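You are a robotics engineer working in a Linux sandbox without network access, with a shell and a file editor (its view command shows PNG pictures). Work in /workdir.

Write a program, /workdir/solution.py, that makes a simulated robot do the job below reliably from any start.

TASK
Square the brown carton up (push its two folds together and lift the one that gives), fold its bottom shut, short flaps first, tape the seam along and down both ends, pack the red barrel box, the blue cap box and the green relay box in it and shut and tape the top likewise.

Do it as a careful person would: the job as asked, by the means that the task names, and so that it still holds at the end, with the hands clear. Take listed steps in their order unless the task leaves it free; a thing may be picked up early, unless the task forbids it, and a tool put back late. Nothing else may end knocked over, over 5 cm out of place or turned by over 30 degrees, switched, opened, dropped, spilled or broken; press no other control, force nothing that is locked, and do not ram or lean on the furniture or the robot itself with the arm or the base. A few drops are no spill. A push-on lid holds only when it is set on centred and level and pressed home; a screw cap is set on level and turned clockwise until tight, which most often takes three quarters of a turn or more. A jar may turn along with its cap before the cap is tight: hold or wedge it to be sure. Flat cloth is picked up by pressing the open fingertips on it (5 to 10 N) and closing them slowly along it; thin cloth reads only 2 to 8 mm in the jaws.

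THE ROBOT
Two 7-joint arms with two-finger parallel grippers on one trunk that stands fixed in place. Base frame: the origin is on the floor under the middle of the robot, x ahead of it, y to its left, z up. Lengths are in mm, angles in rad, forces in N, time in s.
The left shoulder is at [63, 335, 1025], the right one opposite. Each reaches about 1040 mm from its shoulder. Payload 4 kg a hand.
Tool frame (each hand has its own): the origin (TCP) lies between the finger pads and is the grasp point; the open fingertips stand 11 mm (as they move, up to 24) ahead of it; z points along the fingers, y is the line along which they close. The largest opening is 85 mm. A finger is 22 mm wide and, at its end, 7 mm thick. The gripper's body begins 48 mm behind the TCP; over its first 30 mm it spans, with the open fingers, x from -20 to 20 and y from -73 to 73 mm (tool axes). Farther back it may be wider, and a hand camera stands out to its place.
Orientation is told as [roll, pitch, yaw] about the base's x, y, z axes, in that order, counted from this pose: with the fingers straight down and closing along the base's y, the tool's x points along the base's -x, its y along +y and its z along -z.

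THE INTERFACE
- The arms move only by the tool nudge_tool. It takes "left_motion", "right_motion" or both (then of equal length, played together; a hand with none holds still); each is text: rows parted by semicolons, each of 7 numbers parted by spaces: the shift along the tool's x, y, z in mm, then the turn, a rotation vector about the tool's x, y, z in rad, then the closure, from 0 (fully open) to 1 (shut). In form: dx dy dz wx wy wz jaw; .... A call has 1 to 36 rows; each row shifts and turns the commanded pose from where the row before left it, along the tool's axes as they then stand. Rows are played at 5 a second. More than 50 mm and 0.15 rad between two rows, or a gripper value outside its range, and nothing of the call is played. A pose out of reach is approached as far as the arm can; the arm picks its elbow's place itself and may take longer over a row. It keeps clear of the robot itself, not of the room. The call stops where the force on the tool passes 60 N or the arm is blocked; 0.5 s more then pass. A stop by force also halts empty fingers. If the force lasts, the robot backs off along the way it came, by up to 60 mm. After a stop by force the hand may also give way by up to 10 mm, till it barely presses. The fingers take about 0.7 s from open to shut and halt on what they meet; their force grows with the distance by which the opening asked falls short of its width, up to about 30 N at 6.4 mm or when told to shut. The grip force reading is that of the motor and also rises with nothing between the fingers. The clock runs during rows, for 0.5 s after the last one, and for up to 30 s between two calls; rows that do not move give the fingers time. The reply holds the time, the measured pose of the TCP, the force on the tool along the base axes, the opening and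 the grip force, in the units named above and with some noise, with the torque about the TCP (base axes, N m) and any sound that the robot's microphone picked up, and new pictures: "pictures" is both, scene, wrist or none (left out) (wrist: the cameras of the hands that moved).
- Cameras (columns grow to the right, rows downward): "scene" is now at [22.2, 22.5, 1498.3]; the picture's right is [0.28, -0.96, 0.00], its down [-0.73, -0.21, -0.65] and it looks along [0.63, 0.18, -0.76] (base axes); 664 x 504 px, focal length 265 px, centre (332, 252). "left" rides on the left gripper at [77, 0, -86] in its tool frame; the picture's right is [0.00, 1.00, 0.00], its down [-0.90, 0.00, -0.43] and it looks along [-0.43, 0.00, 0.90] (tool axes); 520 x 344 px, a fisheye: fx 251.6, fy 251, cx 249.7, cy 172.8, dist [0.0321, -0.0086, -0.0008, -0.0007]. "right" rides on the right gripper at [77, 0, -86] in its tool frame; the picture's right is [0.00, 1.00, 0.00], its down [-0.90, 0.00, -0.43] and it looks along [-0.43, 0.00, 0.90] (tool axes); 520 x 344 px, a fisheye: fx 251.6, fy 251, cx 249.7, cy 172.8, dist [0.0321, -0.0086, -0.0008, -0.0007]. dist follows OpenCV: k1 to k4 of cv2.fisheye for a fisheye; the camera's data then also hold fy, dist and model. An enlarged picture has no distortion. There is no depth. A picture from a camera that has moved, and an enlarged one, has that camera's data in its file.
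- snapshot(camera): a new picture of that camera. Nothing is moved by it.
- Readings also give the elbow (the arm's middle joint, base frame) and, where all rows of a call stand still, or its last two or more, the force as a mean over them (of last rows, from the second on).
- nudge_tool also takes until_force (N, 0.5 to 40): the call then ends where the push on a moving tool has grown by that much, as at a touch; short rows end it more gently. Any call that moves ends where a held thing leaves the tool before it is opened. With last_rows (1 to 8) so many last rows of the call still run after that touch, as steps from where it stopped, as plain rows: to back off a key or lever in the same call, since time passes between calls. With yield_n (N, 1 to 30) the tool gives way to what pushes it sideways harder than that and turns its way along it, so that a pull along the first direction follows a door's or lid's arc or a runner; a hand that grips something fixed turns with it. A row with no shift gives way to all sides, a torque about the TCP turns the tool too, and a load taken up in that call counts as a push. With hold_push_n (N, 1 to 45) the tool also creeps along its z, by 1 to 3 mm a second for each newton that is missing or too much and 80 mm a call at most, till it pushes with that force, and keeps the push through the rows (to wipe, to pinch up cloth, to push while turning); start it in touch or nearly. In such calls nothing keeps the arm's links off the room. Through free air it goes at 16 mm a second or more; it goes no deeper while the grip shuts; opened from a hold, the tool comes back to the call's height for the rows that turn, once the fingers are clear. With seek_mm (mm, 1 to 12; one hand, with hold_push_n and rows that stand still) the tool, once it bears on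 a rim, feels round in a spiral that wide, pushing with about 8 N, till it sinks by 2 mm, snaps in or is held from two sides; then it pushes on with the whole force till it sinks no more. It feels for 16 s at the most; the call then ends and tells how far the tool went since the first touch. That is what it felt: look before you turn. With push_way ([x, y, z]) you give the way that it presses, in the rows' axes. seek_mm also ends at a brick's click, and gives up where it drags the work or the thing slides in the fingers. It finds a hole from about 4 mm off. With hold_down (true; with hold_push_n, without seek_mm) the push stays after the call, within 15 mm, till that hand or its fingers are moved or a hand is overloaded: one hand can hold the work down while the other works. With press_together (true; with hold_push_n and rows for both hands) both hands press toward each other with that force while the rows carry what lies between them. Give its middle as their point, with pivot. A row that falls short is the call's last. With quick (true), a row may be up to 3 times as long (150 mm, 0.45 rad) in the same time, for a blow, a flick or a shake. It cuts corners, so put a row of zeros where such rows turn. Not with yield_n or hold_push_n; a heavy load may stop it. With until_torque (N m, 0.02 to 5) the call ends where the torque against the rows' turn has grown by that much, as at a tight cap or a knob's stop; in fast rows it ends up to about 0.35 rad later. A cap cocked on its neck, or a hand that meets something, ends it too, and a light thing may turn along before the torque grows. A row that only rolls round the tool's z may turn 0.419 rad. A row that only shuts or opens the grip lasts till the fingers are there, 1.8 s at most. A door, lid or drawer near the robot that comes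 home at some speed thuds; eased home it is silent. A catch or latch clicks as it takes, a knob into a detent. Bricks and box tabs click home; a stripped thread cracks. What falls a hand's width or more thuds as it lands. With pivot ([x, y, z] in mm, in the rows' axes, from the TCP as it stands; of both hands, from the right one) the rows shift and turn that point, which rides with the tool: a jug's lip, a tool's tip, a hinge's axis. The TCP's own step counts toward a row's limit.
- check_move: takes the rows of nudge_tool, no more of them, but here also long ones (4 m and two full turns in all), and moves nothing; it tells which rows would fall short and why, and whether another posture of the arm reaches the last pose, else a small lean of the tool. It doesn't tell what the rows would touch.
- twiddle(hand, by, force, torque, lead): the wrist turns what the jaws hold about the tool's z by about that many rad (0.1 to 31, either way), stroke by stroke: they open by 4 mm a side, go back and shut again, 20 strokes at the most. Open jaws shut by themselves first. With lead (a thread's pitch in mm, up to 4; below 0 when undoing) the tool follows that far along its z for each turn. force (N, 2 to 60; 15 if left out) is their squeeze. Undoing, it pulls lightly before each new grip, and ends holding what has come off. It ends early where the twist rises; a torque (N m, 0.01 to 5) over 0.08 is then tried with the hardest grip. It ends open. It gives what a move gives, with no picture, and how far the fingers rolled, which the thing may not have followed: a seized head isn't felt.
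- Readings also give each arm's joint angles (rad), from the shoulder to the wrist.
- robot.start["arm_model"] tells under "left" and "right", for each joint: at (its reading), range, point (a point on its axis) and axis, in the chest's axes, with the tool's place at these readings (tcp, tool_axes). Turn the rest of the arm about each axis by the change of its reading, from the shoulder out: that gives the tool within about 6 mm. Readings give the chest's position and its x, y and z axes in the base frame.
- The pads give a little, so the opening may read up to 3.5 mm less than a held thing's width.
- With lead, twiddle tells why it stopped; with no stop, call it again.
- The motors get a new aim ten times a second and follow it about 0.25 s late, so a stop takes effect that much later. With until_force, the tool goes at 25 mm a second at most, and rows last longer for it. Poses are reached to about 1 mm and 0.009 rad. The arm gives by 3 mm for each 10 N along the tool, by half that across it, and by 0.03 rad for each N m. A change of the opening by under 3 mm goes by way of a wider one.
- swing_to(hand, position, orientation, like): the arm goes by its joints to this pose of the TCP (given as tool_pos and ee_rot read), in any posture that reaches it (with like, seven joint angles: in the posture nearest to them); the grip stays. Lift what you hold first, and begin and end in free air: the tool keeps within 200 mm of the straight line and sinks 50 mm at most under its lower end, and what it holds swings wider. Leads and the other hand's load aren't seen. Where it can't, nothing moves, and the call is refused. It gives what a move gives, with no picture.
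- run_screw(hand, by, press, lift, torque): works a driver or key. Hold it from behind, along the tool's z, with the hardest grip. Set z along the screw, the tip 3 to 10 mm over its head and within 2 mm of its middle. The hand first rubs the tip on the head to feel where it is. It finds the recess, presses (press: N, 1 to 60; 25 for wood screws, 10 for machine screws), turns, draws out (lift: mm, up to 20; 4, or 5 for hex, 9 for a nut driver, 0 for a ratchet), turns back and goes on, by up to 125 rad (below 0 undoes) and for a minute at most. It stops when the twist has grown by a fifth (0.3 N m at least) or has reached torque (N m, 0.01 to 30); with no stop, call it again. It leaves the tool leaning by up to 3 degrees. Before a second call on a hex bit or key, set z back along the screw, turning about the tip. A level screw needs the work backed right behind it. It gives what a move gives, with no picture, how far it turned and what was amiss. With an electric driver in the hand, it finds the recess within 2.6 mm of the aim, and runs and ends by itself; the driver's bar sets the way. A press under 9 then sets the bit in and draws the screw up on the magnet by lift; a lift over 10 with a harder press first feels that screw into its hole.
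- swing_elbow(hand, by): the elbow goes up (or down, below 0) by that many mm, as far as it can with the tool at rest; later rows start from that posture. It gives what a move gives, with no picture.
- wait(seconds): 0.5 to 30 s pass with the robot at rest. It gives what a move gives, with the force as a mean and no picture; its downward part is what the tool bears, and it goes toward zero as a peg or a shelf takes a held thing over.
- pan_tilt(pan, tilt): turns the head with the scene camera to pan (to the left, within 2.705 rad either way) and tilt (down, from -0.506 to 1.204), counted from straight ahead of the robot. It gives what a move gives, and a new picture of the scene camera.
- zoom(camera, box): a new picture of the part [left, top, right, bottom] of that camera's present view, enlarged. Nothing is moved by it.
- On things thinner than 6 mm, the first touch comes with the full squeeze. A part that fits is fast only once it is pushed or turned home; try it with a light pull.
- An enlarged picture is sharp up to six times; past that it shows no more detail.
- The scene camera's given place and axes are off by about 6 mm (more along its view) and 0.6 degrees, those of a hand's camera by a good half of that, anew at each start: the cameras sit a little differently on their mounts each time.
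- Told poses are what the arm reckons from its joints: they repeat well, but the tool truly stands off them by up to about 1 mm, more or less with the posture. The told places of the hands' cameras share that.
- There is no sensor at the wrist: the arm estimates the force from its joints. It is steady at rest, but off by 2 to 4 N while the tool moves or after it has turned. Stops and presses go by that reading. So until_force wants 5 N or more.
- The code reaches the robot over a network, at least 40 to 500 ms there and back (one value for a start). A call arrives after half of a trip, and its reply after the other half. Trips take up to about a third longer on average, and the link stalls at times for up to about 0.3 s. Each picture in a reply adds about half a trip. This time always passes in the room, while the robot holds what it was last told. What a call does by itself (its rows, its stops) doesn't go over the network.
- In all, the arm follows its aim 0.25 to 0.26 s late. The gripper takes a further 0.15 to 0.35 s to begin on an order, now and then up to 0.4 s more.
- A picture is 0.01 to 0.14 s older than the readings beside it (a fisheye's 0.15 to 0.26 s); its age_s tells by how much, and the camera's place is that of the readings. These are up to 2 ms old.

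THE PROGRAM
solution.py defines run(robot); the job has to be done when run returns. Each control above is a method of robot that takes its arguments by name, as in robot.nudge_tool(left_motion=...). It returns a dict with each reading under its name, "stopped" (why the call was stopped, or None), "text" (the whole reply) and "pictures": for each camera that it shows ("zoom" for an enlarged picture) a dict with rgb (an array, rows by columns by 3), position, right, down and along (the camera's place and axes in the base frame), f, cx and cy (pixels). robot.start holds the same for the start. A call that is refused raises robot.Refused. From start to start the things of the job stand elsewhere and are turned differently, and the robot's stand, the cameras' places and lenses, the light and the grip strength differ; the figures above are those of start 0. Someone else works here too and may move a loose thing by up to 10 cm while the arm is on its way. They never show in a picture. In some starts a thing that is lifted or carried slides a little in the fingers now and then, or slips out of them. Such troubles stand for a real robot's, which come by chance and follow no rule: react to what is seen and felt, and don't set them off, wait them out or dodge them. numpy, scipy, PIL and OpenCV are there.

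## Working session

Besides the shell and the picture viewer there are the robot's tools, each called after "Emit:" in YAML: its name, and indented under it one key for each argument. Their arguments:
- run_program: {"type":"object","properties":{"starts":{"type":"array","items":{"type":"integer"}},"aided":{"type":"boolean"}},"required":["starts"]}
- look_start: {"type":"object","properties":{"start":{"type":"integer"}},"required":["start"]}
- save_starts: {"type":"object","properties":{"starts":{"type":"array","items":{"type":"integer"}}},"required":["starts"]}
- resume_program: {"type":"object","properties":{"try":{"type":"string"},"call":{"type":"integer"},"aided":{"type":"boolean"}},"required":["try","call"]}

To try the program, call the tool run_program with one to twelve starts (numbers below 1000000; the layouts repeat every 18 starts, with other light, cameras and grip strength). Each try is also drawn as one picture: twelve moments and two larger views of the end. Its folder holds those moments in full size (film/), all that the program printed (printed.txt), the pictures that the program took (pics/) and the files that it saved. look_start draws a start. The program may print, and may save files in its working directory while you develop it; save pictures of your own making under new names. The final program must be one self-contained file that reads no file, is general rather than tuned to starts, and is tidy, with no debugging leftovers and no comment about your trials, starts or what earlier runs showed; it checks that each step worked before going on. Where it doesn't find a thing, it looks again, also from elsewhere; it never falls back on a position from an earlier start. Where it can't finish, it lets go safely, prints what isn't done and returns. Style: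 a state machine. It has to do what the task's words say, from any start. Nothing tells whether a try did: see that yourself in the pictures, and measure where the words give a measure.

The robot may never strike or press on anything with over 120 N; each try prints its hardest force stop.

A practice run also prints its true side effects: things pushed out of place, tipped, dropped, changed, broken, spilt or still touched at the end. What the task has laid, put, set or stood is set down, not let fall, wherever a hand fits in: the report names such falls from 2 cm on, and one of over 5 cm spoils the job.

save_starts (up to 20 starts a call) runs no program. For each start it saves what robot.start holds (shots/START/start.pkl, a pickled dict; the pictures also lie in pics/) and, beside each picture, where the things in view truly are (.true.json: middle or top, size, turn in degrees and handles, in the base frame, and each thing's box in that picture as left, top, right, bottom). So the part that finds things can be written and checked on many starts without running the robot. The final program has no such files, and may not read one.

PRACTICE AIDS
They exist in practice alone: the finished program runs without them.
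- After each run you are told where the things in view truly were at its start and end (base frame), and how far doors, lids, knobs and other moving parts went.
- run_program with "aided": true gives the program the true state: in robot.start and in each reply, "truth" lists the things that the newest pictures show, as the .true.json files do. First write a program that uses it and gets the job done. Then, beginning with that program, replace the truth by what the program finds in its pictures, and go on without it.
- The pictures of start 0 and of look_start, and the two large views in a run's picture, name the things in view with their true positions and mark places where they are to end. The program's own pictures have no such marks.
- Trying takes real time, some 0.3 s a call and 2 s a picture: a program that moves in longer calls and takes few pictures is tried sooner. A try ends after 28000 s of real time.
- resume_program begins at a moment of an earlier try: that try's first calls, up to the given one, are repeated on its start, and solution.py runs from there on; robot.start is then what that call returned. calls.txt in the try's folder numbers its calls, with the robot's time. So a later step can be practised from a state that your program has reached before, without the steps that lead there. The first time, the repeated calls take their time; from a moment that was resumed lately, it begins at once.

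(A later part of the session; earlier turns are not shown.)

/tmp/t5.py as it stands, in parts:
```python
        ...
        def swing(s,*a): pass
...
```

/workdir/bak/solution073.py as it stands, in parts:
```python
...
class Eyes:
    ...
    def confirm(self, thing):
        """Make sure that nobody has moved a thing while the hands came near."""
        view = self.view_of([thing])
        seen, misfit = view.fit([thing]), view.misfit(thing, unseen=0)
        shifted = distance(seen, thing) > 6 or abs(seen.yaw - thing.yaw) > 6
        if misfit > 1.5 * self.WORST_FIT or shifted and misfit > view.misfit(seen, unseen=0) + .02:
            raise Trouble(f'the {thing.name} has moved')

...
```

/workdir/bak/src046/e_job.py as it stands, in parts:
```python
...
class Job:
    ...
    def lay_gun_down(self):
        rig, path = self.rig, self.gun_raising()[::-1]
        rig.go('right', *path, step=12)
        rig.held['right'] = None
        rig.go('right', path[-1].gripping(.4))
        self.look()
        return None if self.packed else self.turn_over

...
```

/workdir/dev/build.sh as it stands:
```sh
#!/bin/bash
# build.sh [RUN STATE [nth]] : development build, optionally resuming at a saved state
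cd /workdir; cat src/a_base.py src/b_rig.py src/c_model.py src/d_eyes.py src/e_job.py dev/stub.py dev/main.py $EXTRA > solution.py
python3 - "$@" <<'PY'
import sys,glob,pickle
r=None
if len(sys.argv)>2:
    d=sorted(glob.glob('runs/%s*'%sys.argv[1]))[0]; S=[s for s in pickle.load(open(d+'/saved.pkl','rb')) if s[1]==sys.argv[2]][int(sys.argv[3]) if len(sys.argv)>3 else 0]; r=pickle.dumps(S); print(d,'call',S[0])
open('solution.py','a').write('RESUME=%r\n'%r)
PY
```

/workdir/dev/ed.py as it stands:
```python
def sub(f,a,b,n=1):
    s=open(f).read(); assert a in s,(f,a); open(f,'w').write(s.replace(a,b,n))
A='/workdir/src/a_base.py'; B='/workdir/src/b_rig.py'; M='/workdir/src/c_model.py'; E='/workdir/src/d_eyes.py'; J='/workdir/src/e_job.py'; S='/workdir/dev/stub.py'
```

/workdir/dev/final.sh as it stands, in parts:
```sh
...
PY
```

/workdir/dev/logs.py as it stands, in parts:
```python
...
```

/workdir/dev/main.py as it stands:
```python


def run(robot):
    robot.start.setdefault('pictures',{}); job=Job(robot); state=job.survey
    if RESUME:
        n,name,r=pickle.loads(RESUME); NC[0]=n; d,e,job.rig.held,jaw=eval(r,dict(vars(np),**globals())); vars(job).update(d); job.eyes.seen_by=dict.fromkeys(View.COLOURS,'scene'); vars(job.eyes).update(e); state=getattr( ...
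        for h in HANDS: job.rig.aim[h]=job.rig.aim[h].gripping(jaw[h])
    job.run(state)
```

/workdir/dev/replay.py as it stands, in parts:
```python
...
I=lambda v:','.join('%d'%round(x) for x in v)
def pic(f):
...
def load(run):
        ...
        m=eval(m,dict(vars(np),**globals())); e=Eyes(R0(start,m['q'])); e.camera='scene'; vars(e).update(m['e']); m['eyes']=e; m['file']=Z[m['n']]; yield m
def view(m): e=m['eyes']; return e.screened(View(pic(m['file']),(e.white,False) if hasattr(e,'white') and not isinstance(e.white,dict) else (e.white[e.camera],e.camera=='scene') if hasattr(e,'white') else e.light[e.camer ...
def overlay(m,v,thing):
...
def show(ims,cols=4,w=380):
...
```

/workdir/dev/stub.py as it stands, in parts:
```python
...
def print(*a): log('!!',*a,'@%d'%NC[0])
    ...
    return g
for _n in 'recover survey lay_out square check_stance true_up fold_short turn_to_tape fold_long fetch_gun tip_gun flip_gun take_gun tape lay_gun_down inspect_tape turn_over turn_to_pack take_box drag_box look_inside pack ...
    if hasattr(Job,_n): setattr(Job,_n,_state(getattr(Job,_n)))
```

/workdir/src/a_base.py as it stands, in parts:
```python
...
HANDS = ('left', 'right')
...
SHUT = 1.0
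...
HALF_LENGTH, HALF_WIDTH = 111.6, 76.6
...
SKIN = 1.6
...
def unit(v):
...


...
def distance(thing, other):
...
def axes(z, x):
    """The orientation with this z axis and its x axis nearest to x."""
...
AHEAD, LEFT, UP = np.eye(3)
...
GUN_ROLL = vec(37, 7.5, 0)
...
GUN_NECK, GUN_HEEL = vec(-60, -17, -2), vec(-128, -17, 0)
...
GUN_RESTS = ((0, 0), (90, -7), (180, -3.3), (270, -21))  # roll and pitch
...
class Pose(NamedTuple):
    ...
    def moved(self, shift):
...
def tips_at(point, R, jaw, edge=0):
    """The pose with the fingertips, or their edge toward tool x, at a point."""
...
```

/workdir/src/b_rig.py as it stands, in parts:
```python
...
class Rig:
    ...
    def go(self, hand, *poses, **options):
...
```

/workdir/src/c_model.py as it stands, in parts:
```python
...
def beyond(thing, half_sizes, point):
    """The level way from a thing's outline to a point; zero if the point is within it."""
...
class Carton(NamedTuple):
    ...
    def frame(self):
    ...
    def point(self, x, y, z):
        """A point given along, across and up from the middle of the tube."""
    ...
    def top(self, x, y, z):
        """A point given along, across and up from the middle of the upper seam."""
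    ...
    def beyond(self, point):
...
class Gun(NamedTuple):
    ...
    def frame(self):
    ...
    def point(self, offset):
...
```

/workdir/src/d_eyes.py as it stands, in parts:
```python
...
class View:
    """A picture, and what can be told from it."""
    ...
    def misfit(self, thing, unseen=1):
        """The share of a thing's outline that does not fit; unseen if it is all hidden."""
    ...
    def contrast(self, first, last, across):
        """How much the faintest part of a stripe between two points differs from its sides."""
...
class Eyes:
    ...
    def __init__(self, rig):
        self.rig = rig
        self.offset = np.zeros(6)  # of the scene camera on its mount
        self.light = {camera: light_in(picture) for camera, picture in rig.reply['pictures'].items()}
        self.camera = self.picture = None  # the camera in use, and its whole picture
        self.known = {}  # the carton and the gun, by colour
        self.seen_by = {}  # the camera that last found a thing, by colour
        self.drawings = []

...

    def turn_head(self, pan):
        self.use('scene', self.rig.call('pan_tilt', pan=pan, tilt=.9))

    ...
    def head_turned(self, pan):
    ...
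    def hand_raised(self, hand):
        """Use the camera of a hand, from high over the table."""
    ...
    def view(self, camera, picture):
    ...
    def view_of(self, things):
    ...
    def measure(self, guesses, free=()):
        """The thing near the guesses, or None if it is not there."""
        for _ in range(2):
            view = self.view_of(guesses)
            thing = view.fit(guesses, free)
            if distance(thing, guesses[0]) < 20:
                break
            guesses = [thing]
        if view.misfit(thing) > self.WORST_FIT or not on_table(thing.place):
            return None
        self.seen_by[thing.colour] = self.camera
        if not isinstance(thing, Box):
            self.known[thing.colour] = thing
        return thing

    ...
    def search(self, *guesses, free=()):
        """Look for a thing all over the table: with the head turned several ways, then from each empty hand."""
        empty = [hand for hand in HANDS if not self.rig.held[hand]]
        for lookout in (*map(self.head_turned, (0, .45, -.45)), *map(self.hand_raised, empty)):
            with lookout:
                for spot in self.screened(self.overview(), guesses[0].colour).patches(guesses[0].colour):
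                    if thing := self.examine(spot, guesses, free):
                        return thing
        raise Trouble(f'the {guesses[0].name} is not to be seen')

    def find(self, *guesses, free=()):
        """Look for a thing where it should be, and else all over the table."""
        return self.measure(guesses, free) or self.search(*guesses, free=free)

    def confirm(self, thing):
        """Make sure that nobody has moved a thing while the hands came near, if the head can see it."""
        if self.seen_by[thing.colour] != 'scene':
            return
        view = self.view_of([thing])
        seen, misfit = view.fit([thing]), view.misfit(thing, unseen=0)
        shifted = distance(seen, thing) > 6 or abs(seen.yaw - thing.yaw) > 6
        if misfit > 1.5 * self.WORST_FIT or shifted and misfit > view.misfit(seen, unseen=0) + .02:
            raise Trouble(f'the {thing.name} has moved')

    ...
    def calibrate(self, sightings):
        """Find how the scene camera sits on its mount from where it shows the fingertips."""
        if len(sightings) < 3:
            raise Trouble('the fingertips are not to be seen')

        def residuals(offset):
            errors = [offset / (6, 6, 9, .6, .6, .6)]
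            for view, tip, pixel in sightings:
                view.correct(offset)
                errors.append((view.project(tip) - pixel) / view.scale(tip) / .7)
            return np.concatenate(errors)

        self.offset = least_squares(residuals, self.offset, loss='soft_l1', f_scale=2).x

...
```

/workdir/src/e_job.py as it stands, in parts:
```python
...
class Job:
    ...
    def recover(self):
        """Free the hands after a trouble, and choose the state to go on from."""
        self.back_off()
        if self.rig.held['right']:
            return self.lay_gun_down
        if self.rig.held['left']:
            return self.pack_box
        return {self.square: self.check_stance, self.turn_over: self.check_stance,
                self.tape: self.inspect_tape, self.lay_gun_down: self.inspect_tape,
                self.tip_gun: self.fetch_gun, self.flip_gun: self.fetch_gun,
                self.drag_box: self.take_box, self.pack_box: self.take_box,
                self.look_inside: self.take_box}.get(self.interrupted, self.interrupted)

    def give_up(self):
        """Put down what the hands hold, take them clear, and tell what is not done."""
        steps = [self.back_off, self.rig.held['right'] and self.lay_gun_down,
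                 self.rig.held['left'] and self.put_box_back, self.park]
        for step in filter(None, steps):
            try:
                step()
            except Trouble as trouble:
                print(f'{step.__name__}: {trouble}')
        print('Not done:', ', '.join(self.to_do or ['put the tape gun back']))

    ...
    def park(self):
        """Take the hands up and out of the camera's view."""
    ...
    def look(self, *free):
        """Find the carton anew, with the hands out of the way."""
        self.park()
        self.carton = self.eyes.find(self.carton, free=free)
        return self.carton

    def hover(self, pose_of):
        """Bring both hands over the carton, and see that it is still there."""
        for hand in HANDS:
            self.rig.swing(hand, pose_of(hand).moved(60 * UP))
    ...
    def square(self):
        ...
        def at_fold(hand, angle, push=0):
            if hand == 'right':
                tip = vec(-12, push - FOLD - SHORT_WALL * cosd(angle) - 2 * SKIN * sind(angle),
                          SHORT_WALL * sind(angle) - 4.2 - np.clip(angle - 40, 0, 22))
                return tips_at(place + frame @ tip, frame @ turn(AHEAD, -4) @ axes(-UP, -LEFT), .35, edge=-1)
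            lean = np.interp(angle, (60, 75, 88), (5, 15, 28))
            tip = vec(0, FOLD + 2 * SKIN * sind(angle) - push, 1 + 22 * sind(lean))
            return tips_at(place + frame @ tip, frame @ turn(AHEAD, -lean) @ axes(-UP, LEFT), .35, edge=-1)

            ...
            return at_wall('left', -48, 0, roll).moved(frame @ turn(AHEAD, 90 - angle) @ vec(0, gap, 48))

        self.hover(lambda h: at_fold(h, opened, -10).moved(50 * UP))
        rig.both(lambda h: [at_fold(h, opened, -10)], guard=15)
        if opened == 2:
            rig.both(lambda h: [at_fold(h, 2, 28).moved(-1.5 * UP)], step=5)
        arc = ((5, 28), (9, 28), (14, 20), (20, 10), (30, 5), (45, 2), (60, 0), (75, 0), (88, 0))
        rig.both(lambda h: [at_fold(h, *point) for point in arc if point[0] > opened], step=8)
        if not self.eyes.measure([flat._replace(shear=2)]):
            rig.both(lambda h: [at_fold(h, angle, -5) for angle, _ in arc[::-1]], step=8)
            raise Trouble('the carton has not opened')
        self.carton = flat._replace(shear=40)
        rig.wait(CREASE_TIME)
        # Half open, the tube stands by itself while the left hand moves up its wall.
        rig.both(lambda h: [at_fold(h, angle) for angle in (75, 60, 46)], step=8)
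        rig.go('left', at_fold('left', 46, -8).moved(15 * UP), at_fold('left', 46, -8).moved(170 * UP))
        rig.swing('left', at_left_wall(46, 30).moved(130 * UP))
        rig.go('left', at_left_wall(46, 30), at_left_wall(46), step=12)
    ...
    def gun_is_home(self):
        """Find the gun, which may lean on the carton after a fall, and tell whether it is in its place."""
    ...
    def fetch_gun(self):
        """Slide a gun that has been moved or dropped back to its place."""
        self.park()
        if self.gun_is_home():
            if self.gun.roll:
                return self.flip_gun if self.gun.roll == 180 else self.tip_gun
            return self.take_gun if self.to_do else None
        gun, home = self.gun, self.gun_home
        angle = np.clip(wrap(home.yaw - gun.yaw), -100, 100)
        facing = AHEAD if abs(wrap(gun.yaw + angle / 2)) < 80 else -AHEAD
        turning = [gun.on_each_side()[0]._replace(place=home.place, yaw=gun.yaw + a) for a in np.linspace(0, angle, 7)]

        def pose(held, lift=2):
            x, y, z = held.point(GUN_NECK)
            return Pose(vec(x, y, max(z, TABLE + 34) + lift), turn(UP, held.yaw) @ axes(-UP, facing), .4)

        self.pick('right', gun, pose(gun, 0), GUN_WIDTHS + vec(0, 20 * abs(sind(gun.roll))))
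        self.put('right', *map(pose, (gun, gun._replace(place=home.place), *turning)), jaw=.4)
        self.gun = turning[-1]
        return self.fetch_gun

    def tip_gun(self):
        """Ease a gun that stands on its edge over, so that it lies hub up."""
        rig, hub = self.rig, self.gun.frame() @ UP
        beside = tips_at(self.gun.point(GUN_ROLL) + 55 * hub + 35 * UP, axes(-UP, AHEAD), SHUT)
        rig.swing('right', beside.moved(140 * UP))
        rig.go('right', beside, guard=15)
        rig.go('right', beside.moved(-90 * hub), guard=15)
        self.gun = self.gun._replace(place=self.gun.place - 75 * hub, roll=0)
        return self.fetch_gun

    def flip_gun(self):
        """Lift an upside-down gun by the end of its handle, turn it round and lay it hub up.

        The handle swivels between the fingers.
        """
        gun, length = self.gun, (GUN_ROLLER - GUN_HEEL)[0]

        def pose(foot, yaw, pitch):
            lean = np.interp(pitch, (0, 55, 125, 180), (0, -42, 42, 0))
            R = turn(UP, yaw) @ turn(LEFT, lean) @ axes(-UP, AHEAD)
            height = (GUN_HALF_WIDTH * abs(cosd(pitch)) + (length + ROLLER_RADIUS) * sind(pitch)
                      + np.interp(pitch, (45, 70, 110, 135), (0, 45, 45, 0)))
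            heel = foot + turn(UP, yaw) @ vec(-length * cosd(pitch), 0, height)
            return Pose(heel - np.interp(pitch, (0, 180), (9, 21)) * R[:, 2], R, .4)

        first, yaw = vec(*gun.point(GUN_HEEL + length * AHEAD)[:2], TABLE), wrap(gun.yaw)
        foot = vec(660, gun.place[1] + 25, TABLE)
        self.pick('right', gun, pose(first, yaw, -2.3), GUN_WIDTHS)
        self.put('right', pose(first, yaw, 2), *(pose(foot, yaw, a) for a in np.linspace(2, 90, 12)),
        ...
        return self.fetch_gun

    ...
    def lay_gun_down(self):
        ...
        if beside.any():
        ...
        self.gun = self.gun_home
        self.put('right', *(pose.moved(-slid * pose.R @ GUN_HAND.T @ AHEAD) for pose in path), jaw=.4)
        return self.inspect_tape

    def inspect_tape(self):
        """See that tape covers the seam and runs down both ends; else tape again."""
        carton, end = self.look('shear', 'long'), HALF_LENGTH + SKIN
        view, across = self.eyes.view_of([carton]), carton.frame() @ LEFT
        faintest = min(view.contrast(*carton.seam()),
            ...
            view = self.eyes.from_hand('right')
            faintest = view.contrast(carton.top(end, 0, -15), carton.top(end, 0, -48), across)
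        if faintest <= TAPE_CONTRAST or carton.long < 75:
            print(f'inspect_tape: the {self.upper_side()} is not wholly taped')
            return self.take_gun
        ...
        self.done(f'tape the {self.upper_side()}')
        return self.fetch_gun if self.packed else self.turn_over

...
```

View /workdir/pics/m.png

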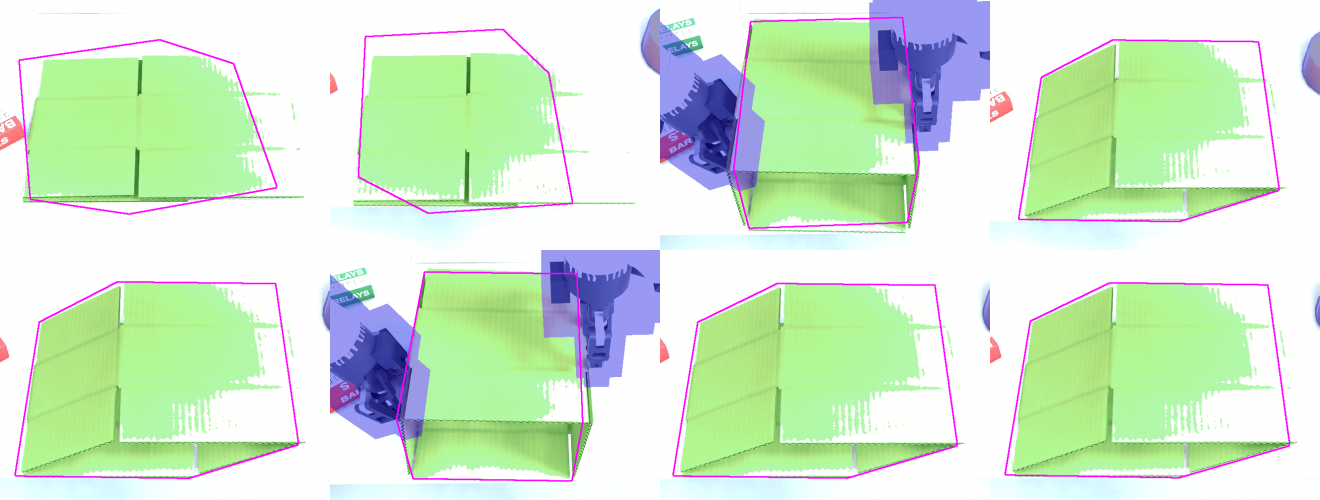

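```bash
cd /workdir && cat > /tmp/e.py <<'EOF'
exec(open('/workdir/dev/ed.py').read())
sub(J,'''                self.tape: self.inspect_tape, self.lay_gun_down: self.inspect_tape,
                self.tip_gun''','''                self.tape: self.fetch_gun, self.lay_gun_down: self.fetch_gun, self.free_gun: self.fetch_gun,
                self.tip_gun''')
sub(J,'''        print('Not done:', ', '.join(self.to_do or ['put the tape gun back']))''',
'''        if self.gun and distance(self.gun, self.gun_home) > 30:
            self.to_do.append('put the tape gun back')
        print('Not done:', ', '.join(self.to_do))''')
sub(J,'''        self.park()
        if self.gun_is_home():
            if self.gun.roll:
                return self.flip_gun if self.gun.roll == 180 else self.tip_gun
            return self.take_gun if self.to_do else None
        gun, home = self.gun, self.gun_home
''','''        carton = self.look('shear', 'long')
        if self.gun_is_home():
            return {0: self.inspect_tape, 180: self.flip_gun}.get(self.gun.roll, self.tip_gun)
        gun, home = self.gun, self.gun_home
        if (gun.roll, gun.pitch) in GUN_RESTS and 0 < np.linalg.norm(carton.beyond(gun.point(GUN_NECK))) < 80:
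            return self.free_gun
''')
sub(J,'''        """Slide a gun that has been moved or dropped back to its place."""''','''        """See that the gun lies in its place, and slide it back if it has been moved or dropped."""''')
s=open(J).read()
a=s.index('    def tip_gun('); b=s.index('    def flip_gun(')
s=s[:a]+'''    def push_gun(self, beside, shift):
        self.rig.swing('right', beside.moved(-170 * beside.R[:, 2]))
        self.rig.go('right', beside, guard=15)
        self.rig.go('right', beside.moved(shift), guard=15)

    def free_gun(self):
        """Draw the handle of a gun that lies beside the carton away from it, to make room for the hand."""
        neck = self.gun.point(GUN_NECK)
        gap = self.carton.beyond(neck)
        away = unit(gap)
        self.push_gun(tips_at(neck - 25 * away, axes(-UP - .36 * away, away), SHUT, edge=1), 125 * away - gap)
        return self.fetch_gun

    def tip_gun(self):
        """Ease a gun that stands on its edge over, so that it lies hub up."""
        hub = self.gun.frame() @ UP
        self.push_gun(tips_at(self.gun.point(GUN_ROLL) + 55 * hub + 35 * UP, axes(-UP, AHEAD), SHUT), -90 * hub)
        self.gun = self.gun._replace(place=self.gun.place - 75 * hub, roll=0)
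        return self.fetch_gun

'''+s[b:]
open(J,'w').write(s)
sub(J,'''for pose in path), jaw=.4)
        return self.inspect_tape''','''for pose in path), jaw=.4)
        return self.fetch_gun''')
sub(J,'''        carton, end = self.look('shear', 'long'), HALF_LENGTH + SKIN
''','''        carton, end = self.carton, HALF_LENGTH + SKIN
''')
sub(J,'''            faintest = view.contrast(carton.top(end, 0, -15), carton.top(end, 0, -48), across)
''','''            faintest = view.contrast(carton.top(end, 0, -15), carton.top(end, 0, -48), across)
            self.park()
''')
sub(J,"return self.fetch_gun if self.packed else self.turn_over","return None if self.packed else self.turn_over")
sub(S,"fetch_gun tip_gun","fetch_gun free_gun tip_gun")
EOF
python3 /tmp/e.py; dev/final.sh; dev/build.sh
```

```text
unused [] longest 120 lines 1554
```

Emit:
run_program:
  starts: [2016,2030]
  aided: true

```text
start 2016: the program ran to its end; ended at 235 s after 211 calls; force stops 0; side effects: none; picture: runs/086_start2016/film.png
truly, at the start (base frame, mm): brown carton middle [595.0, 85.0, 742.0], turned -90.0 degrees; red barrel box middle [557.0, 268.0, 755.0], turned 126.0 degrees; brown carton inside top [553.0, 85.0, 818.0], turned -90.0 degrees; blue cap box middle [609.0, 408.0, 758.0], turned -42.0 degrees; green relay box middle [746.0, 320.0, 756.0], turned -67.0 degrees; brown carton back bottom flap middle [509.0, -65.0, 751.0], turned to 0.0 degrees (shut 90.0, open 0.0); brown carton back wall middle [595.0, -65.0, 751.0], turned to 178.0 degrees (shut 90.0, open 0.0); brown carton front bottom flap middle [509.0, 85.0, 742.0], turned to 0.0 degrees (shut 90.0, open 0.0); brown carton left bottom flap middle [513.0, 120.0, 748.0], turned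 to 0.0 degrees (shut 90.0, open 0.0); brown carton back top flap middle [681.0, -65.0, 751.0], turned to 0.0 degrees (shut 90.0, open 0.0); brown carton left wall middle [595.0, 120.0, 748.0], turned to 2.0 degrees (shut 90.0, open 0.0); brown carton front top flap middle [681.0, 85.0, 742.0], turned to 0.0 degrees (shut 90.0, open 0.0); brown carton left top flap middle [677.0, 120.0, 748.0], turned to 0.0 degrees (shut 90.0, open 0.0); red tape gun middle [609.0, -331.0, 769.0], turned 10.0 degrees
truly, at the end (base frame, mm): brown carton middle [457.0, 73.0, 742.0], turned -41.0 degrees; red barrel box middle [518.0, 309.0, 755.0], turned 105.0 degrees; brown carton inside top [429.0, 41.0, 818.0], turned -41.0 degrees; blue cap box middle [609.0, 408.0, 758.0], turned -42.0 degrees; green relay box middle [746.0, 320.0, 756.0], turned -67.0 degrees; red tape gun middle [609.0, -331.0, 769.0], turned 10.0 degrees; brown carton left top flap middle [484.0, 158.0, 748.0], turned to 0.4 degrees (shut 90.0, open 0.0); brown carton front top flap middle [513.0, 138.0, 742.0], turned to 0.0 degrees (shut 90.0, open 0.0); brown carton left wall middle [430.0, 96.0, 748.0], turned to 2.0 degrees (shut 90.0, open 0.0); wide-bore barrel middle [600.0, -560.0, 752.0], turned -90.0 degrees; brown carton back bottom flap middle [514.0, -90.0, 751.0], turned to 0.0 degrees (shut 90.0, open 0.0)
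truly, parts that move: brown carton back bottom flap turns from 90 (shut) to 0 (open) degrees: 0 at the start, 0 to 0 on the way, 0 at the end; brown carton back wall turns from 90 (shut) to 0 (open) degrees: 178 at the start, 178 to 178 on the way, 178 at the end; brown carton front bottom flap turns from 90 (shut) to 0 (open) degrees: 0 at the start, 0 to 0 on the way, 0 at the end; brown carton left bottom flap turns from 90 (shut) to 0 (open) degrees: 0 at the start, 0 to 0 on the way, 0 at the end; brown carton back top flap turns from 90 (shut) to 0 (open) degrees: 0 at the start, 0 to 0.6 on the way, 0.5 at the end; brown carton left wall turns from 90 (shut) to 0 (open) degrees: 2 at the start, 2 to 2 on the way, 2 at the end; brown carton front top flap turns from 90 (shut) to 0 (open) degrees: 0 at the start, 0 to 0.1 on the way, 0 at the end; brown carton left top flap turns from 90 (shut) to 0 (open) degrees: 0 at the start, 0 to 0.4 on the way, 0.4 at the end

start 2030: the program ran to its end; ended at 1465 s after 569 calls; force stops 0; side effects: none; picture: runs/086_start2030/film.png
truly, at the start (base frame, mm): brown carton middle [458.0, -50.0, 742.0], turned -99.0 degrees; red barrel box middle [501.0, 179.0, 755.0], turned 8.0 degrees; brown carton inside top [417.0, -44.0, 818.0], turned -99.0 degrees; blue cap box middle [470.0, 330.0, 758.0], turned 57.0 degrees; green relay box middle [652.0, 196.0, 756.0], turned 164.0 degrees; brown carton back top flap middle [520.0, -212.0, 751.0], turned to 0.0 degrees (shut 90.0, open 0.0); brown carton back wall middle [435.0, -198.0, 751.0], turned to 178.0 degrees (shut 90.0, open 0.0); brown carton front top flap middle [544.0, -64.0, 742.0], turned to 0.0 degrees (shut 90.0, open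 0.0); brown carton back bottom flap middle [350.0, -185.0, 751.0], turned to 0.0 degrees (shut 90.0, open 0.0); brown carton left top flap middle [545.0, -29.0, 748.0], turned to 0.0 degrees (shut 90.0, open 0.0); brown carton left wall middle [464.0, -16.0, 748.0], turned to 2.0 degrees (shut 90.0, open 0.0); leaflet middle [772.0, -105.0, 873.0], turned -86.0 degrees; brown carton front bottom flap middle [373.0, -37.0, 742.0], turned to 0.0 degrees (shut 90.0, open 0.0); red tape gun middle [459.0, -431.0, 769.0], turned 10.0 degrees; brown carton left bottom flap middle [383.0, -3.0, 748.0], turned to 0.0 degrees (shut 90.0, open 0.0)
truly, at the end (base frame, mm): brown carton middle [347.0, -15.0, 790.0], turned 23.0 degrees; red barrel box middle [303.0, -116.0, 762.0], turned -65.0 degrees; brown carton inside top [378.0, -86.0, 748.0], turned 23.0 degrees; blue cap box middle [448.0, -53.0, 765.0], turned -67.0 degrees; green relay box middle [376.0, -86.0, 760.0], turned 114.0 degrees; red tape gun middle [462.0, -428.0, 769.0], turned 10.0 degrees; brown carton back top flap middle [389.0, -123.0, 838.0], turned to 90.2 degrees (shut 90.0, open 0.0); brown carton back wall middle [404.0, -158.0, 790.0], turned to 88.2 degrees (shut 90.0, open 0.0); brown carton left top flap middle [309.0, -117.0, 834.0], turned to 90.1 degrees (shut 90.0, open 0.0); brown carton right top flap middle [443.0, -56.0, 834.0], turned to 90.1 degrees (shut 90.0, open 0.0); brown carton front top flap middle [363.0, -50.0, 838.0], turned to 90.4 degrees (shut 90.0, open 0.0); brown carton left wall middle [273.0, -131.0, 790.0], turned to 91.8 degrees (shut 90.0, open 0.0); brown carton back bottom flap middle [389.0, -123.0, 742.0], turned to 90.1 degrees (shut 90.0, open 0.0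); brown carton right wall middle [478.0, -42.0, 790.0], turned to 91.8 degrees (shut 90.0, open 0.0); brown carton left bottom flap middle [309.0, -117.0, 745.0], turned to 89.8 degrees (shut 90.0, open 0.0)
truly, parts that move: brown carton back top flap turns from 90 (shut) to 0 (open) degrees: 0 at the start, -1 to 90.3 on the way, 90.2 at the end; brown carton back wall turns from 90 (shut) to 0 (open) degrees: 178 at the start, 45 to 178 on the way, 88.2 at the end; brown carton front top flap turns from 90 (shut) to 0 (open) degrees: 0 at the start, -3.4 to 90.4 on the way, 90.4 at the end; brown carton back bottom flap turns from 90 (shut) to 0 (open) degrees: 0 at the start, 0 to 90.5 on the way, 90.1 at the end; brown carton left top flap turns from 90 (shut) to 0 (open) degrees: 0 at the start, 0 to 125.9 on the way, 90.1 at the end; brown carton left wall turns from 90 (shut) to 0 (open) degrees: 2 at the start, 2 to 135 on the way, 91.8 at the end; brown carton front bottom flap turns from 90 (shut) to 0 (open) degrees: 0 at the start, -0.1 to 90.5 on the way, 90.1 at the end; brown carton left bottom flap turns from 90 (shut) to 0 (open) degrees: 0 at the start, -0.2 to 149.5 on the way, 89.8 at the end
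```

```bash
cd /workdir && python3 dev/logs.py 086_start2016 v | cut -c1-4500; python3 dev/logs.py 086_start2030
```

```text
086_start2016 sv [SEE m lying 582,92,91,88,0,0 m0.30 e-13,7,1] [SEE m lying 582,95,91,88,0,0 m0.31 e-13,10,1] [SEE m lying 583,92,91,88,0,0 m0.30 e-12,7,1] [SEE m lying 583,87,91,88,0,0 m0.18 e-12,2,1] [SEE m lying 583,92,91,88,0,0 m0.30 e-12,7,1] [SEE m lying 584,94,91,88,0,0 m0.26 e-11,9,1] [see mL lying 599,82,90,88,0,0 m0.06 e4,-3,0] [CAL 3 [-0.3 -3.4 3.4 -0.4 -0.2 0.1]] [SEE m lying 593,90,91,88,0,0 m0.29 e-2,5,1] [SEE m lying 594,90,91,88,0,0 m0.29 e-1,5,1] [SEE m lying 593,98,91,88,0,0 m0.33 e-2,13,1] [SEE m lying 594,91,91,88,0,0 m0.30 e-1,6,1] [see m lying 594,84,91,88,0,0 m0.17 e-1,-1,1] [SEE m lying 593,90,91,88,0,0 m0.29 e-2,5,1] [SEE m lying 591,86,91,88,0,0 m0.26 e-4,1,1] [see mL lying 600,82,90,88,0,0 m0.06 e5,-3,0] [see m orange 614,-330,11,0,0 m0.14 e5,1,1] [see m red 555,267,126,0 m0.05 e-2,-1,0] [see m blue 606,407,-42,0 m0.10 e-3,-1,0] [see m green 743,320,-67,0 m0.06 e-3,0,0] lo [see m lying 596,85,92,92,0,0 m0.17 e1,0,2] [SEE m lying 617,49,2,43,0,0 m0.19 e22,-36,-88] [SEE c lying 617,45,1,43,0,0 m0.27 e22,-40,-89] [AT lay_out:14/both:2] [!! lay_out: the right fell short of its pose @161] rec lo [SEE m lying 485,51,51,26,0,0 m0.20 e28,-22,-88] [SEE m lying 574,-24,-40,93,0,0 m0.18 e117,-97,-179] [AT lay_out:12/hover:3] [!! lay_out: swing_to was refused: it found no way there; nothing moved @183] rec lo [SEE m lying 574,-23,-40,93,0,0 m0.18 e117,-96,-179] [AT lay_out:12/hover:3] [!! lay_out: swing_to was refused: it found no way there; nothing moved @191] rec lo [SEE m lying 575,-24,-40,94,0,0 m0.18 e118,-97,-179] [AT lay_out:12/hover:3] [!! lay_out: swing_to was refused: it found no way there; nothing moved @199] rec lo [SEE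 m lying 575,-24,-40,93,0,0 m0.18 e118,-97,-179] [AT lay_out:12/hover:3] [!! lay_out: swing_to was refused: it found no way there; nothing moved @207] [!! Not done: square the carton, fold the bottom shut, tape the bottom, pack the red box, p]
086_start2030 A [INHAND red tape 6,1,-2 tilt 92 @192 tape:20 w22] [INHAND red tape 4,1,2 tilt 90 @202 tape:28 w22] lg [INHAND red tape 256,25,-105 tilt 175 @215 lay_gun_down:10 w0] [THUD 215 lay_gun_down:10] [AT lay_gun_down:10/go:1] [!! lay_gun_down: the load slipped out of the right @215] rec fg [SEE m orange 600,-233,-104,177,-5 m0.13 e-6,2,-2] [INHAND red tape 8,-35,-22 tilt 177 @234 fetch_gun:17/put:2 w22] fg [INHAND red tape 10,-35,-22 tilt 177 @250 fetch_gun:17/put:2 w22] fg flip_gun fg [SEE m orange 508,-429,18,3,8 m0.17 e-17,19,-7] [SEE m orange 520,-442,22,-3,3 m0.12 e-5,6,-3] [INHAND red tape 10,-1,-20 tilt 1 @285 fetch_gun:17/put:2 w22] fg it C0.30 C0.38 C0.16 to cs to cs [SEE b invert 573,-58,-3,-4,90,90 m0.12 e66,-6,87] C0.00 C0.20 to cs [SEE b on end 443,-51,3,2,0,0 m0.22 e-64,1,0] C0.02 C0.04 tp tb pb tb pb mr tb pb tb fs tt fl tg T lg fg it C0.20 C0.43 C0.14
```

```bash
cd /workdir && cat > /tmp/e.py <<'EOF'
exec(open('/workdir/dev/ed.py').read())
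sub(E,'''        self.seen_by = {}  # the camera that last found a thing, by colour
''','')
sub(E,'''        self.seen_by[thing.colour] = self.camera
''','')
sub(E,'''while the hands came near, if the head can see it."""
        if self.seen_by[thing.colour] != 'scene':''','''while the hands came near."""
        if self.dazzled():''')
sub(E,'''    def turn_head(self, pan):''','''    def dazzled(self):
        """Whether the scene camera is too overexposed to tell where things are."""
        return self.light['scene'][1]

    def turn_head(self, pan):''')
sub(E,'''        empty = [hand for hand in HANDS if not self.rig.held[hand]]
        for lookout in (*map(self.head_turned, (0, .45, -.45)), *map(self.hand_raised, empty)):
''','''        lookouts = [self.head_turned(pan) for pan in (0, .45, -.45) if not self.dazzled()]
        lookouts += [self.hand_raised(hand) for hand in HANDS if not self.rig.held[hand]]
        for lookout in lookouts:
''')
sub(E,'''        return self.measure(guesses, free) or self.search(*guesses, free=free)''','''        near = None if self.dazzled() else self.measure(guesses, free)
        return near or self.search(*guesses, free=free)''')
sub('/workdir/dev/main.py',"job.eyes.seen_by=dict.fromkeys(View.COLOURS,'scene'); ","")
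EOF
python3 /tmp/e.py; dev/final.sh; dev/build.sh
```

```text
unused [] longest 120 lines 1558
```

Emit:
run_program:
  starts: [2016]
  aided: true

```text
start 2016: the program ran to its end; ended at 195 s after 134 calls; force stops 0; side effects: none; picture: runs/087_start2016/film.png
truly, at the start (base frame, mm): brown carton middle [595.0, 85.0, 742.0], turned -90.0 degrees; red barrel box middle [557.0, 268.0, 755.0], turned 126.0 degrees; brown carton inside top [553.0, 85.0, 818.0], turned -90.0 degrees; blue cap box middle [609.0, 408.0, 758.0], turned -42.0 degrees; green relay box middle [746.0, 320.0, 756.0], turned -67.0 degrees; brown carton back bottom flap middle [509.0, -65.0, 751.0], turned to 0.0 degrees (shut 90.0, open 0.0); brown carton back wall middle [595.0, -65.0, 751.0], turned to 178.0 degrees (shut 90.0, open 0.0); brown carton front bottom flap middle [509.0, 85.0, 742.0], turned to 0.0 degrees (shut 90.0, open 0.0); brown carton left bottom flap middle [513.0, 120.0, 748.0], turned to 0.0 degrees (shut 90.0, open 0.0); brown carton back top flap middle [681.0, -65.0, 751.0], turned to 0.0 degrees (shut 90.0, open 0.0); brown carton left wall middle [595.0, 120.0, 748.0], turned to 2.0 degrees (shut 90.0, open 0.0); brown carton front top flap middle [681.0, 85.0, 742.0], turned to 0.0 degrees (shut 90.0, open 0.0); brown carton left top flap middle [677.0, 120.0, 748.0], turned to 0.0 degrees (shut 90.0, open 0.0); red tape gun middle [609.0, -331.0, 769.0], turned 10.0 degrees
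truly, at the end (base frame, mm): brown carton middle [595.0, 85.0, 742.0], turned -90.0 degrees; red barrel box middle [557.0, 268.0, 755.0], turned 126.0 degrees; brown carton inside top [553.0, 85.0, 818.0], turned -90.0 degrees; blue cap box middle [609.0, 408.0, 758.0], turned -42.0 degrees; green relay box middle [746.0, 320.0, 756.0], turned -67.0 degrees; red tape gun middle [609.0, -331.0, 769.0], turned 10.0 degrees; brown carton left bottom flap middle [513.0, 120.0, 748.0], turned to 0.0 degrees (shut 90.0, open 0.0); brown carton right bottom flap middle [513.0, -100.0, 744.0], turned to -0.0 degrees (shut 90.0, open 0.0); wide-bore barrel middle [600.0, -560.0, 752.0], turned -90.0 degrees; brown carton left wall middle [595.0, 120.0, 748.0], turned to 2.0 degrees (shut 90.0, open 0.0); brown carton front bottom flap middle [509.0, 85.0, 742.0], turned to 0.0 degrees (shut 90.0, open 0.0); brown carton back bottom flap middle [509.0, -65.0, 751.0], turned to 0.0 degrees (shut 90.0, open 0.0)
truly, parts that move: brown carton back bottom flap turns from 90 (shut) to 0 (open) degrees: 0 at the start, 0 to 0 on the way, 0 at the end; brown carton back wall turns from 90 (shut) to 0 (open) degrees: 178 at the start, 178 to 178 on the way, 178 at the end; brown carton front bottom flap turns from 90 (shut) to 0 (open) degrees: 0 at the start, 0 to 0 on the way, 0 at the end; brown carton left bottom flap turns from 90 (shut) to 0 (open) degrees: 0 at the start, 0 to 0 on the way, 0 at the end; brown carton back top flap turns from 90 (shut) to 0 (open) degrees: 0 at the start, 0 to 0 on the way, 0 at the end; brown carton left wall turns from 90 (shut) to 0 (open) degrees: 2 at the start, 2 to 2 on the way, 2 at the end; brown carton front top flap turns from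 90 (shut) to 0 (open) degrees: 0 at the start, 0 to 0 on the way, 0 at the end; brown carton left top flap turns from 90 (shut) to 0 (open) degrees: 0 at the start, 0 to 0 on the way, 0 at the end
```

```bash
cd /workdir && python3 dev/logs.py 087_start2016 v | cut -c1-5500
```

```text
087_start2016 sv [see mL lying 600,81,90,88,0,0 m0.05 e5,-4,0] [AT survey:12/cal:0] [!! survey: the fingertips are not to be seen @26] rec sv [see mL lying 600,82,90,88,0,0 m0.07 e5,-3,0] [AT survey:12/cal:0] [!! survey: the fingertips are not to be seen @52] rec sv [see mL lying 600,82,90,88,0,0 m0.07 e5,-3,0] [AT survey:12/cal:0] [!! survey: the fingertips are not to be seen @78] rec sv [see mL lying 599,82,90,88,0,0 m0.07 e4,-3,0] [AT survey:12/cal:0] [!! survey: the fingertips are not to be seen @104] rec sv [see mL lying 600,81,90,88,0,0 m0.07 e5,-4,0] [AT survey:12/cal:0] [!! survey: the fingertips are not to be seen @130] [!! Not done: square the carton, fold the bottom shut, tape the bottom, pack the red box, p]
```

```bash
cd /workdir && cat > /tmp/e.py <<'EOF'
exec(open('/workdir/dev/ed.py').read())
sub(E,"len(sightings) < 3","len(sightings) < 4 and not self.dazzled()")
EOF
python3 /tmp/e.py; dev/build.sh
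```

```text
(no output)
```

Emit:
run_program:
  starts: [2016]
  aided: true

```text
start 2016: the program ran to its end; ended at 881 s after 453 calls; force stops 0; side effects: none; picture: runs/088_start2016/film.png
truly, at the start (base frame, mm): brown carton middle [595.0, 85.0, 742.0], turned -90.0 degrees; red barrel box middle [557.0, 268.0, 755.0], turned 126.0 degrees; brown carton inside top [553.0, 85.0, 818.0], turned -90.0 degrees; blue cap box middle [609.0, 408.0, 758.0], turned -42.0 degrees; green relay box middle [746.0, 320.0, 756.0], turned -67.0 degrees; brown carton back bottom flap middle [509.0, -65.0, 751.0], turned to 0.0 degrees (shut 90.0, open 0.0); brown carton back wall middle [595.0, -65.0, 751.0], turned to 178.0 degrees (shut 90.0, open 0.0); brown carton front bottom flap middle [509.0, 85.0, 742.0], turned to 0.0 degrees (shut 90.0, open 0.0); brown carton left bottom flap middle [513.0, 120.0, 748.0], turned to 0.0 degrees (shut 90.0, open 0.0); brown carton back top flap middle [681.0, -65.0, 751.0], turned to 0.0 degrees (shut 90.0, open 0.0); brown carton left wall middle [595.0, 120.0, 748.0], turned to 2.0 degrees (shut 90.0, open 0.0); brown carton front top flap middle [681.0, 85.0, 742.0], turned to 0.0 degrees (shut 90.0, open 0.0); brown carton left top flap middle [677.0, 120.0, 748.0], turned to 0.0 degrees (shut 90.0, open 0.0); red tape gun middle [609.0, -331.0, 769.0], turned 10.0 degrees
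truly, at the end (base frame, mm): brown carton middle [509.0, 37.0, 742.0], turned -90.0 degrees; red barrel box middle [557.0, 268.0, 755.0], turned 126.0 degrees; brown carton inside top [467.0, 37.0, 818.0], turned -90.0 degrees; blue cap box middle [609.0, 408.0, 758.0], turned -42.0 degrees; green relay box middle [746.0, 320.0, 756.0], turned -67.0 degrees; brown carton back bottom flap middle [424.0, -99.0, 809.0], turned to 0.0 degrees (shut 90.0, open 0.0); brown carton right bottom flap middle [428.0, -142.0, 774.0], turned to 0.0 degrees (shut 90.0, open 0.0); red tape gun middle [609.0, -331.0, 769.0], turned 10.0 degrees; brown carton back wall middle [510.0, -99.0, 809.0], turned to 155.0 degrees (shut 90.0, open 0.0); brown carton right wall middle [511.0, -142.0, 774.0], turned to 25.0 degrees (shut 90.0, open 0.0); brown carton back top flap middle [597.0, -98.0, 809.0], turned to 0.0 degrees (shut 90.0, open 0.0); brown carton right top flap middle [593.0, -141.0, 774.0], turned to 0.0 degrees (shut 90.0, open 0.0); brown carton left bottom flap middle [427.0, 79.0, 777.0], turned to 0.2 degrees (shut 90.0, open 0.0); brown carton left wall middle [509.0, 80.0, 777.0], turned to 25.0 degrees (shut 90.0, open 0.0); wide-bore barrel middle [600.0, -560.0, 752.0], turned -90.0 degrees; brown carton left top flap middle [592.0, 80.0, 777.0], turned to 0.2 degrees (shut 90.0, open 0.0)
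truly, parts that move: brown carton back bottom flap turns from 90 (shut) to 0 (open) degrees: 0 at the start, 0 to 0 on the way, 0 at the end; brown carton back wall turns from 90 (shut) to 0 (open) degrees: 178 at the start, 89.1 to 178 on the way, 155 at the end; brown carton front bottom flap turns from 90 (shut) to 0 (open) degrees: 0 at the start, 0 to 0.1 on the way, 0.1 at the end; brown carton left bottom flap turns from 90 (shut) to 0 (open) degrees: 0 at the start, 0 to 0.2 on the way, 0.2 at the end; brown carton back top flap turns from 90 (shut) to 0 (open) degrees: 0 at the start, 0 to 0 on the way, 0 at the end; brown carton left wall turns from 90 (shut) to 0 (open) degrees: 2 at the start, 2 to 90.9 on the way, 25 at the end; brown carton front top flap turns from 90 (shut) to 0 (open) degrees: 0 at the start, 0 to 0.1 on the way, 0.1 at the end; brown carton left top flap turns from 90 (shut) to 0 (open) degrees: 0 at the start, 0 to 0.2 on the way, 0.2 at the end
```

```bash
cd /workdir && python3 dev/logs.py 088_start2016 v | cut -c1-5500
```

```text
088_start2016 sv [see mL lying 600,82,90,88,0,0 m0.07 e5,-3,0] [CAL 2 [ 0.3 -4. 7.8 -0.2 -0.1 -0.1]] [see mL lying 600,82,90,88,0,0 m0.06 e5,-3,0] [SEE mL orange 617,-340,11,0,0 m0.16 e8,-9,1] [see mL red 561,267,127,0 m0.03 e4,-1,1] [see mL blue 612,408,-41,0 m0.07 e3,0,1] [see mL green 751,320,-67,0 m0.06 e5,0,0] lo [see mL lying 598,83,90,86,0,0 m0.04 e3,-2,0] lo [see mL lying 520,39,90,86,0,0 m0.04 e3,-2,0] sq [see mL lying 521,39,90,86,0,0 m0.04 e4,-2,0] [SEE m lying 517,41,90,2,0,0 m0.33 e0,1,0] [AT square:31] [!! square: the carton has not opened @121] rec cs [see mL lying 520,39,90,53,0,0 m0.07 e4,-4,0] sq [see mL lying 521,39,90,54,0,0 m0.06 e5,-4,0] [SEE m lying 533,46,88,2,0,0 m0.51 e15,-2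,-2] [AT square:31] [!! square: the carton has not opened @156] rec cs [see mL lying 523,40,90,53,0,0 m0.06 e4,-3,0] sq [see mL lying 523,39,90,52,0,0 m0.06 e4,-4,0] [AT square:31] [!! square: the carton has not opened @191] rec cs [see mL lying 523,35,90,64,0,0 m0.05 e4,-3,0] sq [see mL lying 522,35,90,64,0,0 m0.05 e3,-3,0] [AT square:31] [!! square: the carton has not opened @226] rec cs [see mL lying 522,28,90,65,0,0 m0.06 e4,-3,0] sq [see mL lying 522,29,90,65,0,0 m0.05 e4,-2,0] [AT square:31] [!! square: the carton has not opened @261] rec cs [see mL lying 522,23,90,65,0,0 m0.05 e4,-2,0] sq [see mL lying 522,23,90,66,0,0 m0.05 e4,-2,0] [AT square:31] [!! square: the carton has not opened @296] rec cs [see mL lying 521,17,90,66,0,0 m0.06 e3,-2,0] sq [see mL lying 521,17,90,66,0,0 m0.06 e3,-2,0] [AT square:31] [!! square: the carton has not opened @331] rec cs [see mL lying 521,10,91,67,0,0 m0.06 e4,-2,0] sq [see mL lying 521,10,91,66,0,0 m0.06 e4,-2,0] lo [see mL lying 521,10,90,67,0,0 m0.06 e4,-2,-1] lo [see mL lying 513,37,91,85,0,0 m0.05 e3,-2,1] sq [see mL lying 514,37,91,85,0,0 m0.05 e4,-2,1] [SEE m lying 517,41,93,2,0,0 m0.49 e6,3,2] [AT square:31] [!! square: the carton has not opened @404] rec cs [see mL lying 514,37,91,54,0,0 m0.06 e4,-4,0] sq [see mL lying 514,38,91,54,0,0 m0.06 e4,-3,0] [AT square:31] [!! square: the carton has not opened @438] rec cs [see mL lying 514,35,90,62,0,0 m0.06 e5,-2,0] [!! Not done: square the carton, fold the bottom shut, tape the bottom, pack the red box, p]
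```

```bash
cd /workdir && cat > /tmp/t4.py <<'EOF'
exec(open('/workdir/dev/replay.py').read())
ims=[]
for m in load('088'):
    g=m['g'][0]
    if m['state']=='square' and g.shear==2 and len(ims)<6:
        v=view(m); print(m['eyes'].light['scene'],'%.2f %.2f'%(v.misfit(g),v.misfit(g._replace(shear=88))),end=' | ')
        ims+=[pic(m['file'])['rgb'],overlay(m,v,g)]
show(ims,6,230)
EOF
python3 /tmp/t4.py
```

```text
(array([255., 255., 255.]), np.True_) 0.37 0.62 | (array([255., 255., 255.]), np.True_) 0.50 0.76 | (array([255., 255., 255.]), np.True_) 0.63 0.51 | 
```

View /workdir/pics/m.png

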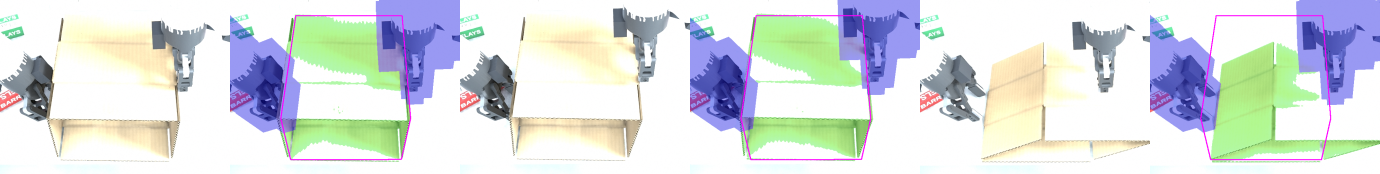

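```bash
cd /workdir && cat > /tmp/e.py <<'EOF'
exec(open('/workdir/dev/ed.py').read())
sub(J,'''        if not self.eyes.measure([flat._replace(shear=2)]):
''','''        shapes = [flat._replace(shear=shear) for shear in (0, 45, 65, 88)]
        if min(shapes, key=self.eyes.view_of(shapes).misfit).shear:
''')
sub(J,"np.clip(angle - 40, 0, 22))","np.clip(angle - 40, min(opened - 2, 12), 22))")
EOF
python3 /tmp/e.py; cat > /tmp/t4.py <<'EOF'
exec(open('/workdir/dev/replay.py').read())
for D in sorted(glob.glob('/workdir/runs/0[5678]*/meas.pkl'))[-48:]:
  try:
    for m in load(D.split('/')[3]):
        g=m['g'][0]
        if m['state']=='square' and g.shear==2:
            v=view(m); print(D.split('/')[3][:3],I([100*v.misfit(g._replace(shear=s)) for s in (0,45,65,88)]),end=' | ')
  except Exception as e: pass
EOF
python3 /tmp/t4.py; dev/build.sh 088 square
```

```text
057 21,23,22,22 | 057 10,37,38,40 | 057 29,28,27,26 | 057 16,36,36,40 | 057 13,36,37,39 | 057 15,23,21,23 | 057 9,36,37,40 | 057 20,31,30,32 | 057 12,38,37,39 | 057 14,34,36,39 | 057 15,36,36,39 | 057 16,37,37,40 | 062 15,38,37,40 | 062 13,36,37,40 | 062 15,38,39,41 | 062 10,38,39,42 | 062 12,36,35,37 | 062 14,37,38,40 | 062 15,37,36,38 | 062 31,31,29,31 | 062 16,38,38,40 | 062 12,34,37,40 | 062 15,37,37,41 | 062 15,36,37,40 | 067 12,38,37,40 | 085 26,48,49,51 | 085 16,42,41,43 | 085 43,38,26,33 | 085 44,58,61,62 | 085 15,41,41,43 | 085 31,46,44,47 | 085 44,39,27,34 | 085 45,60,64,65 | 085 16,42,41,43 | 085 27,44,42,45 | 085 45,40,26,35 | 085 46,59,63,64 | 085 47,46,32,36 | 085 53,52,56,57 | 085 48,46,33,36 | 085 53,53,57,58 | 085 49,47,36,37 | 085 58,55,55,57 | 086 9,34,37,40 | 088 37,59,59,62 | 088 50,72,73,76 | 088 64,55,43,51 | 088 59,74,77,78 | 088 64,60,48,50 | 088 62,66,64,67 | 088 64,60,49,50 | 088 66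,65,65,69 | 088 65,61,50,51 | 088 65,65,65,68 | 088 65,62,52,52 | 088 64,65,65,67 | 088 50,71,73,76 | 088 64,56,42,50 | runs/088_start2016 call 101
```

```bash
cd /workdir && sed -i "s/(e.white\[e.camera\],e.camera=='scene')/(e.white[e.camera],'2016' in m['file'] and e.camera=='scene')/" dev/replay.py && sed -i 's/0\[5678\]/0[567]/' /tmp/t4.py && python3 /tmp/t4.py
```

```text
051 10,37,38,41 | 051 9,37,38,40 | 051 7,37,37,40 | 051 11,40,40,42 | 051 8,39,39,41 | 051 15,41,42,45 | 057 12,38,38,40 | 057 7,38,38,41 | 057 12,38,37,39 | 057 8,38,39,42 | 057 10,37,38,41 | 057 7,36,37,40 | 057 7,36,37,40 | 057 12,40,40,43 | 057 9,39,38,40 | 057 8,34,37,40 | 057 8,36,37,40 | 057 9,37,38,41 | 062 10,39,38,40 | 062 7,37,37,40 | 062 9,39,39,42 | 062 10,39,40,43 | 062 8,38,38,39 | 062 11,37,38,41 | 062 13,38,37,39 | 062 10,36,37,40 | 062 9,38,38,40 | 062 10,35,38,41 | 062 8,37,38,41 | 062 9,37,38,41 | 067 7,39,38,40 | 
```

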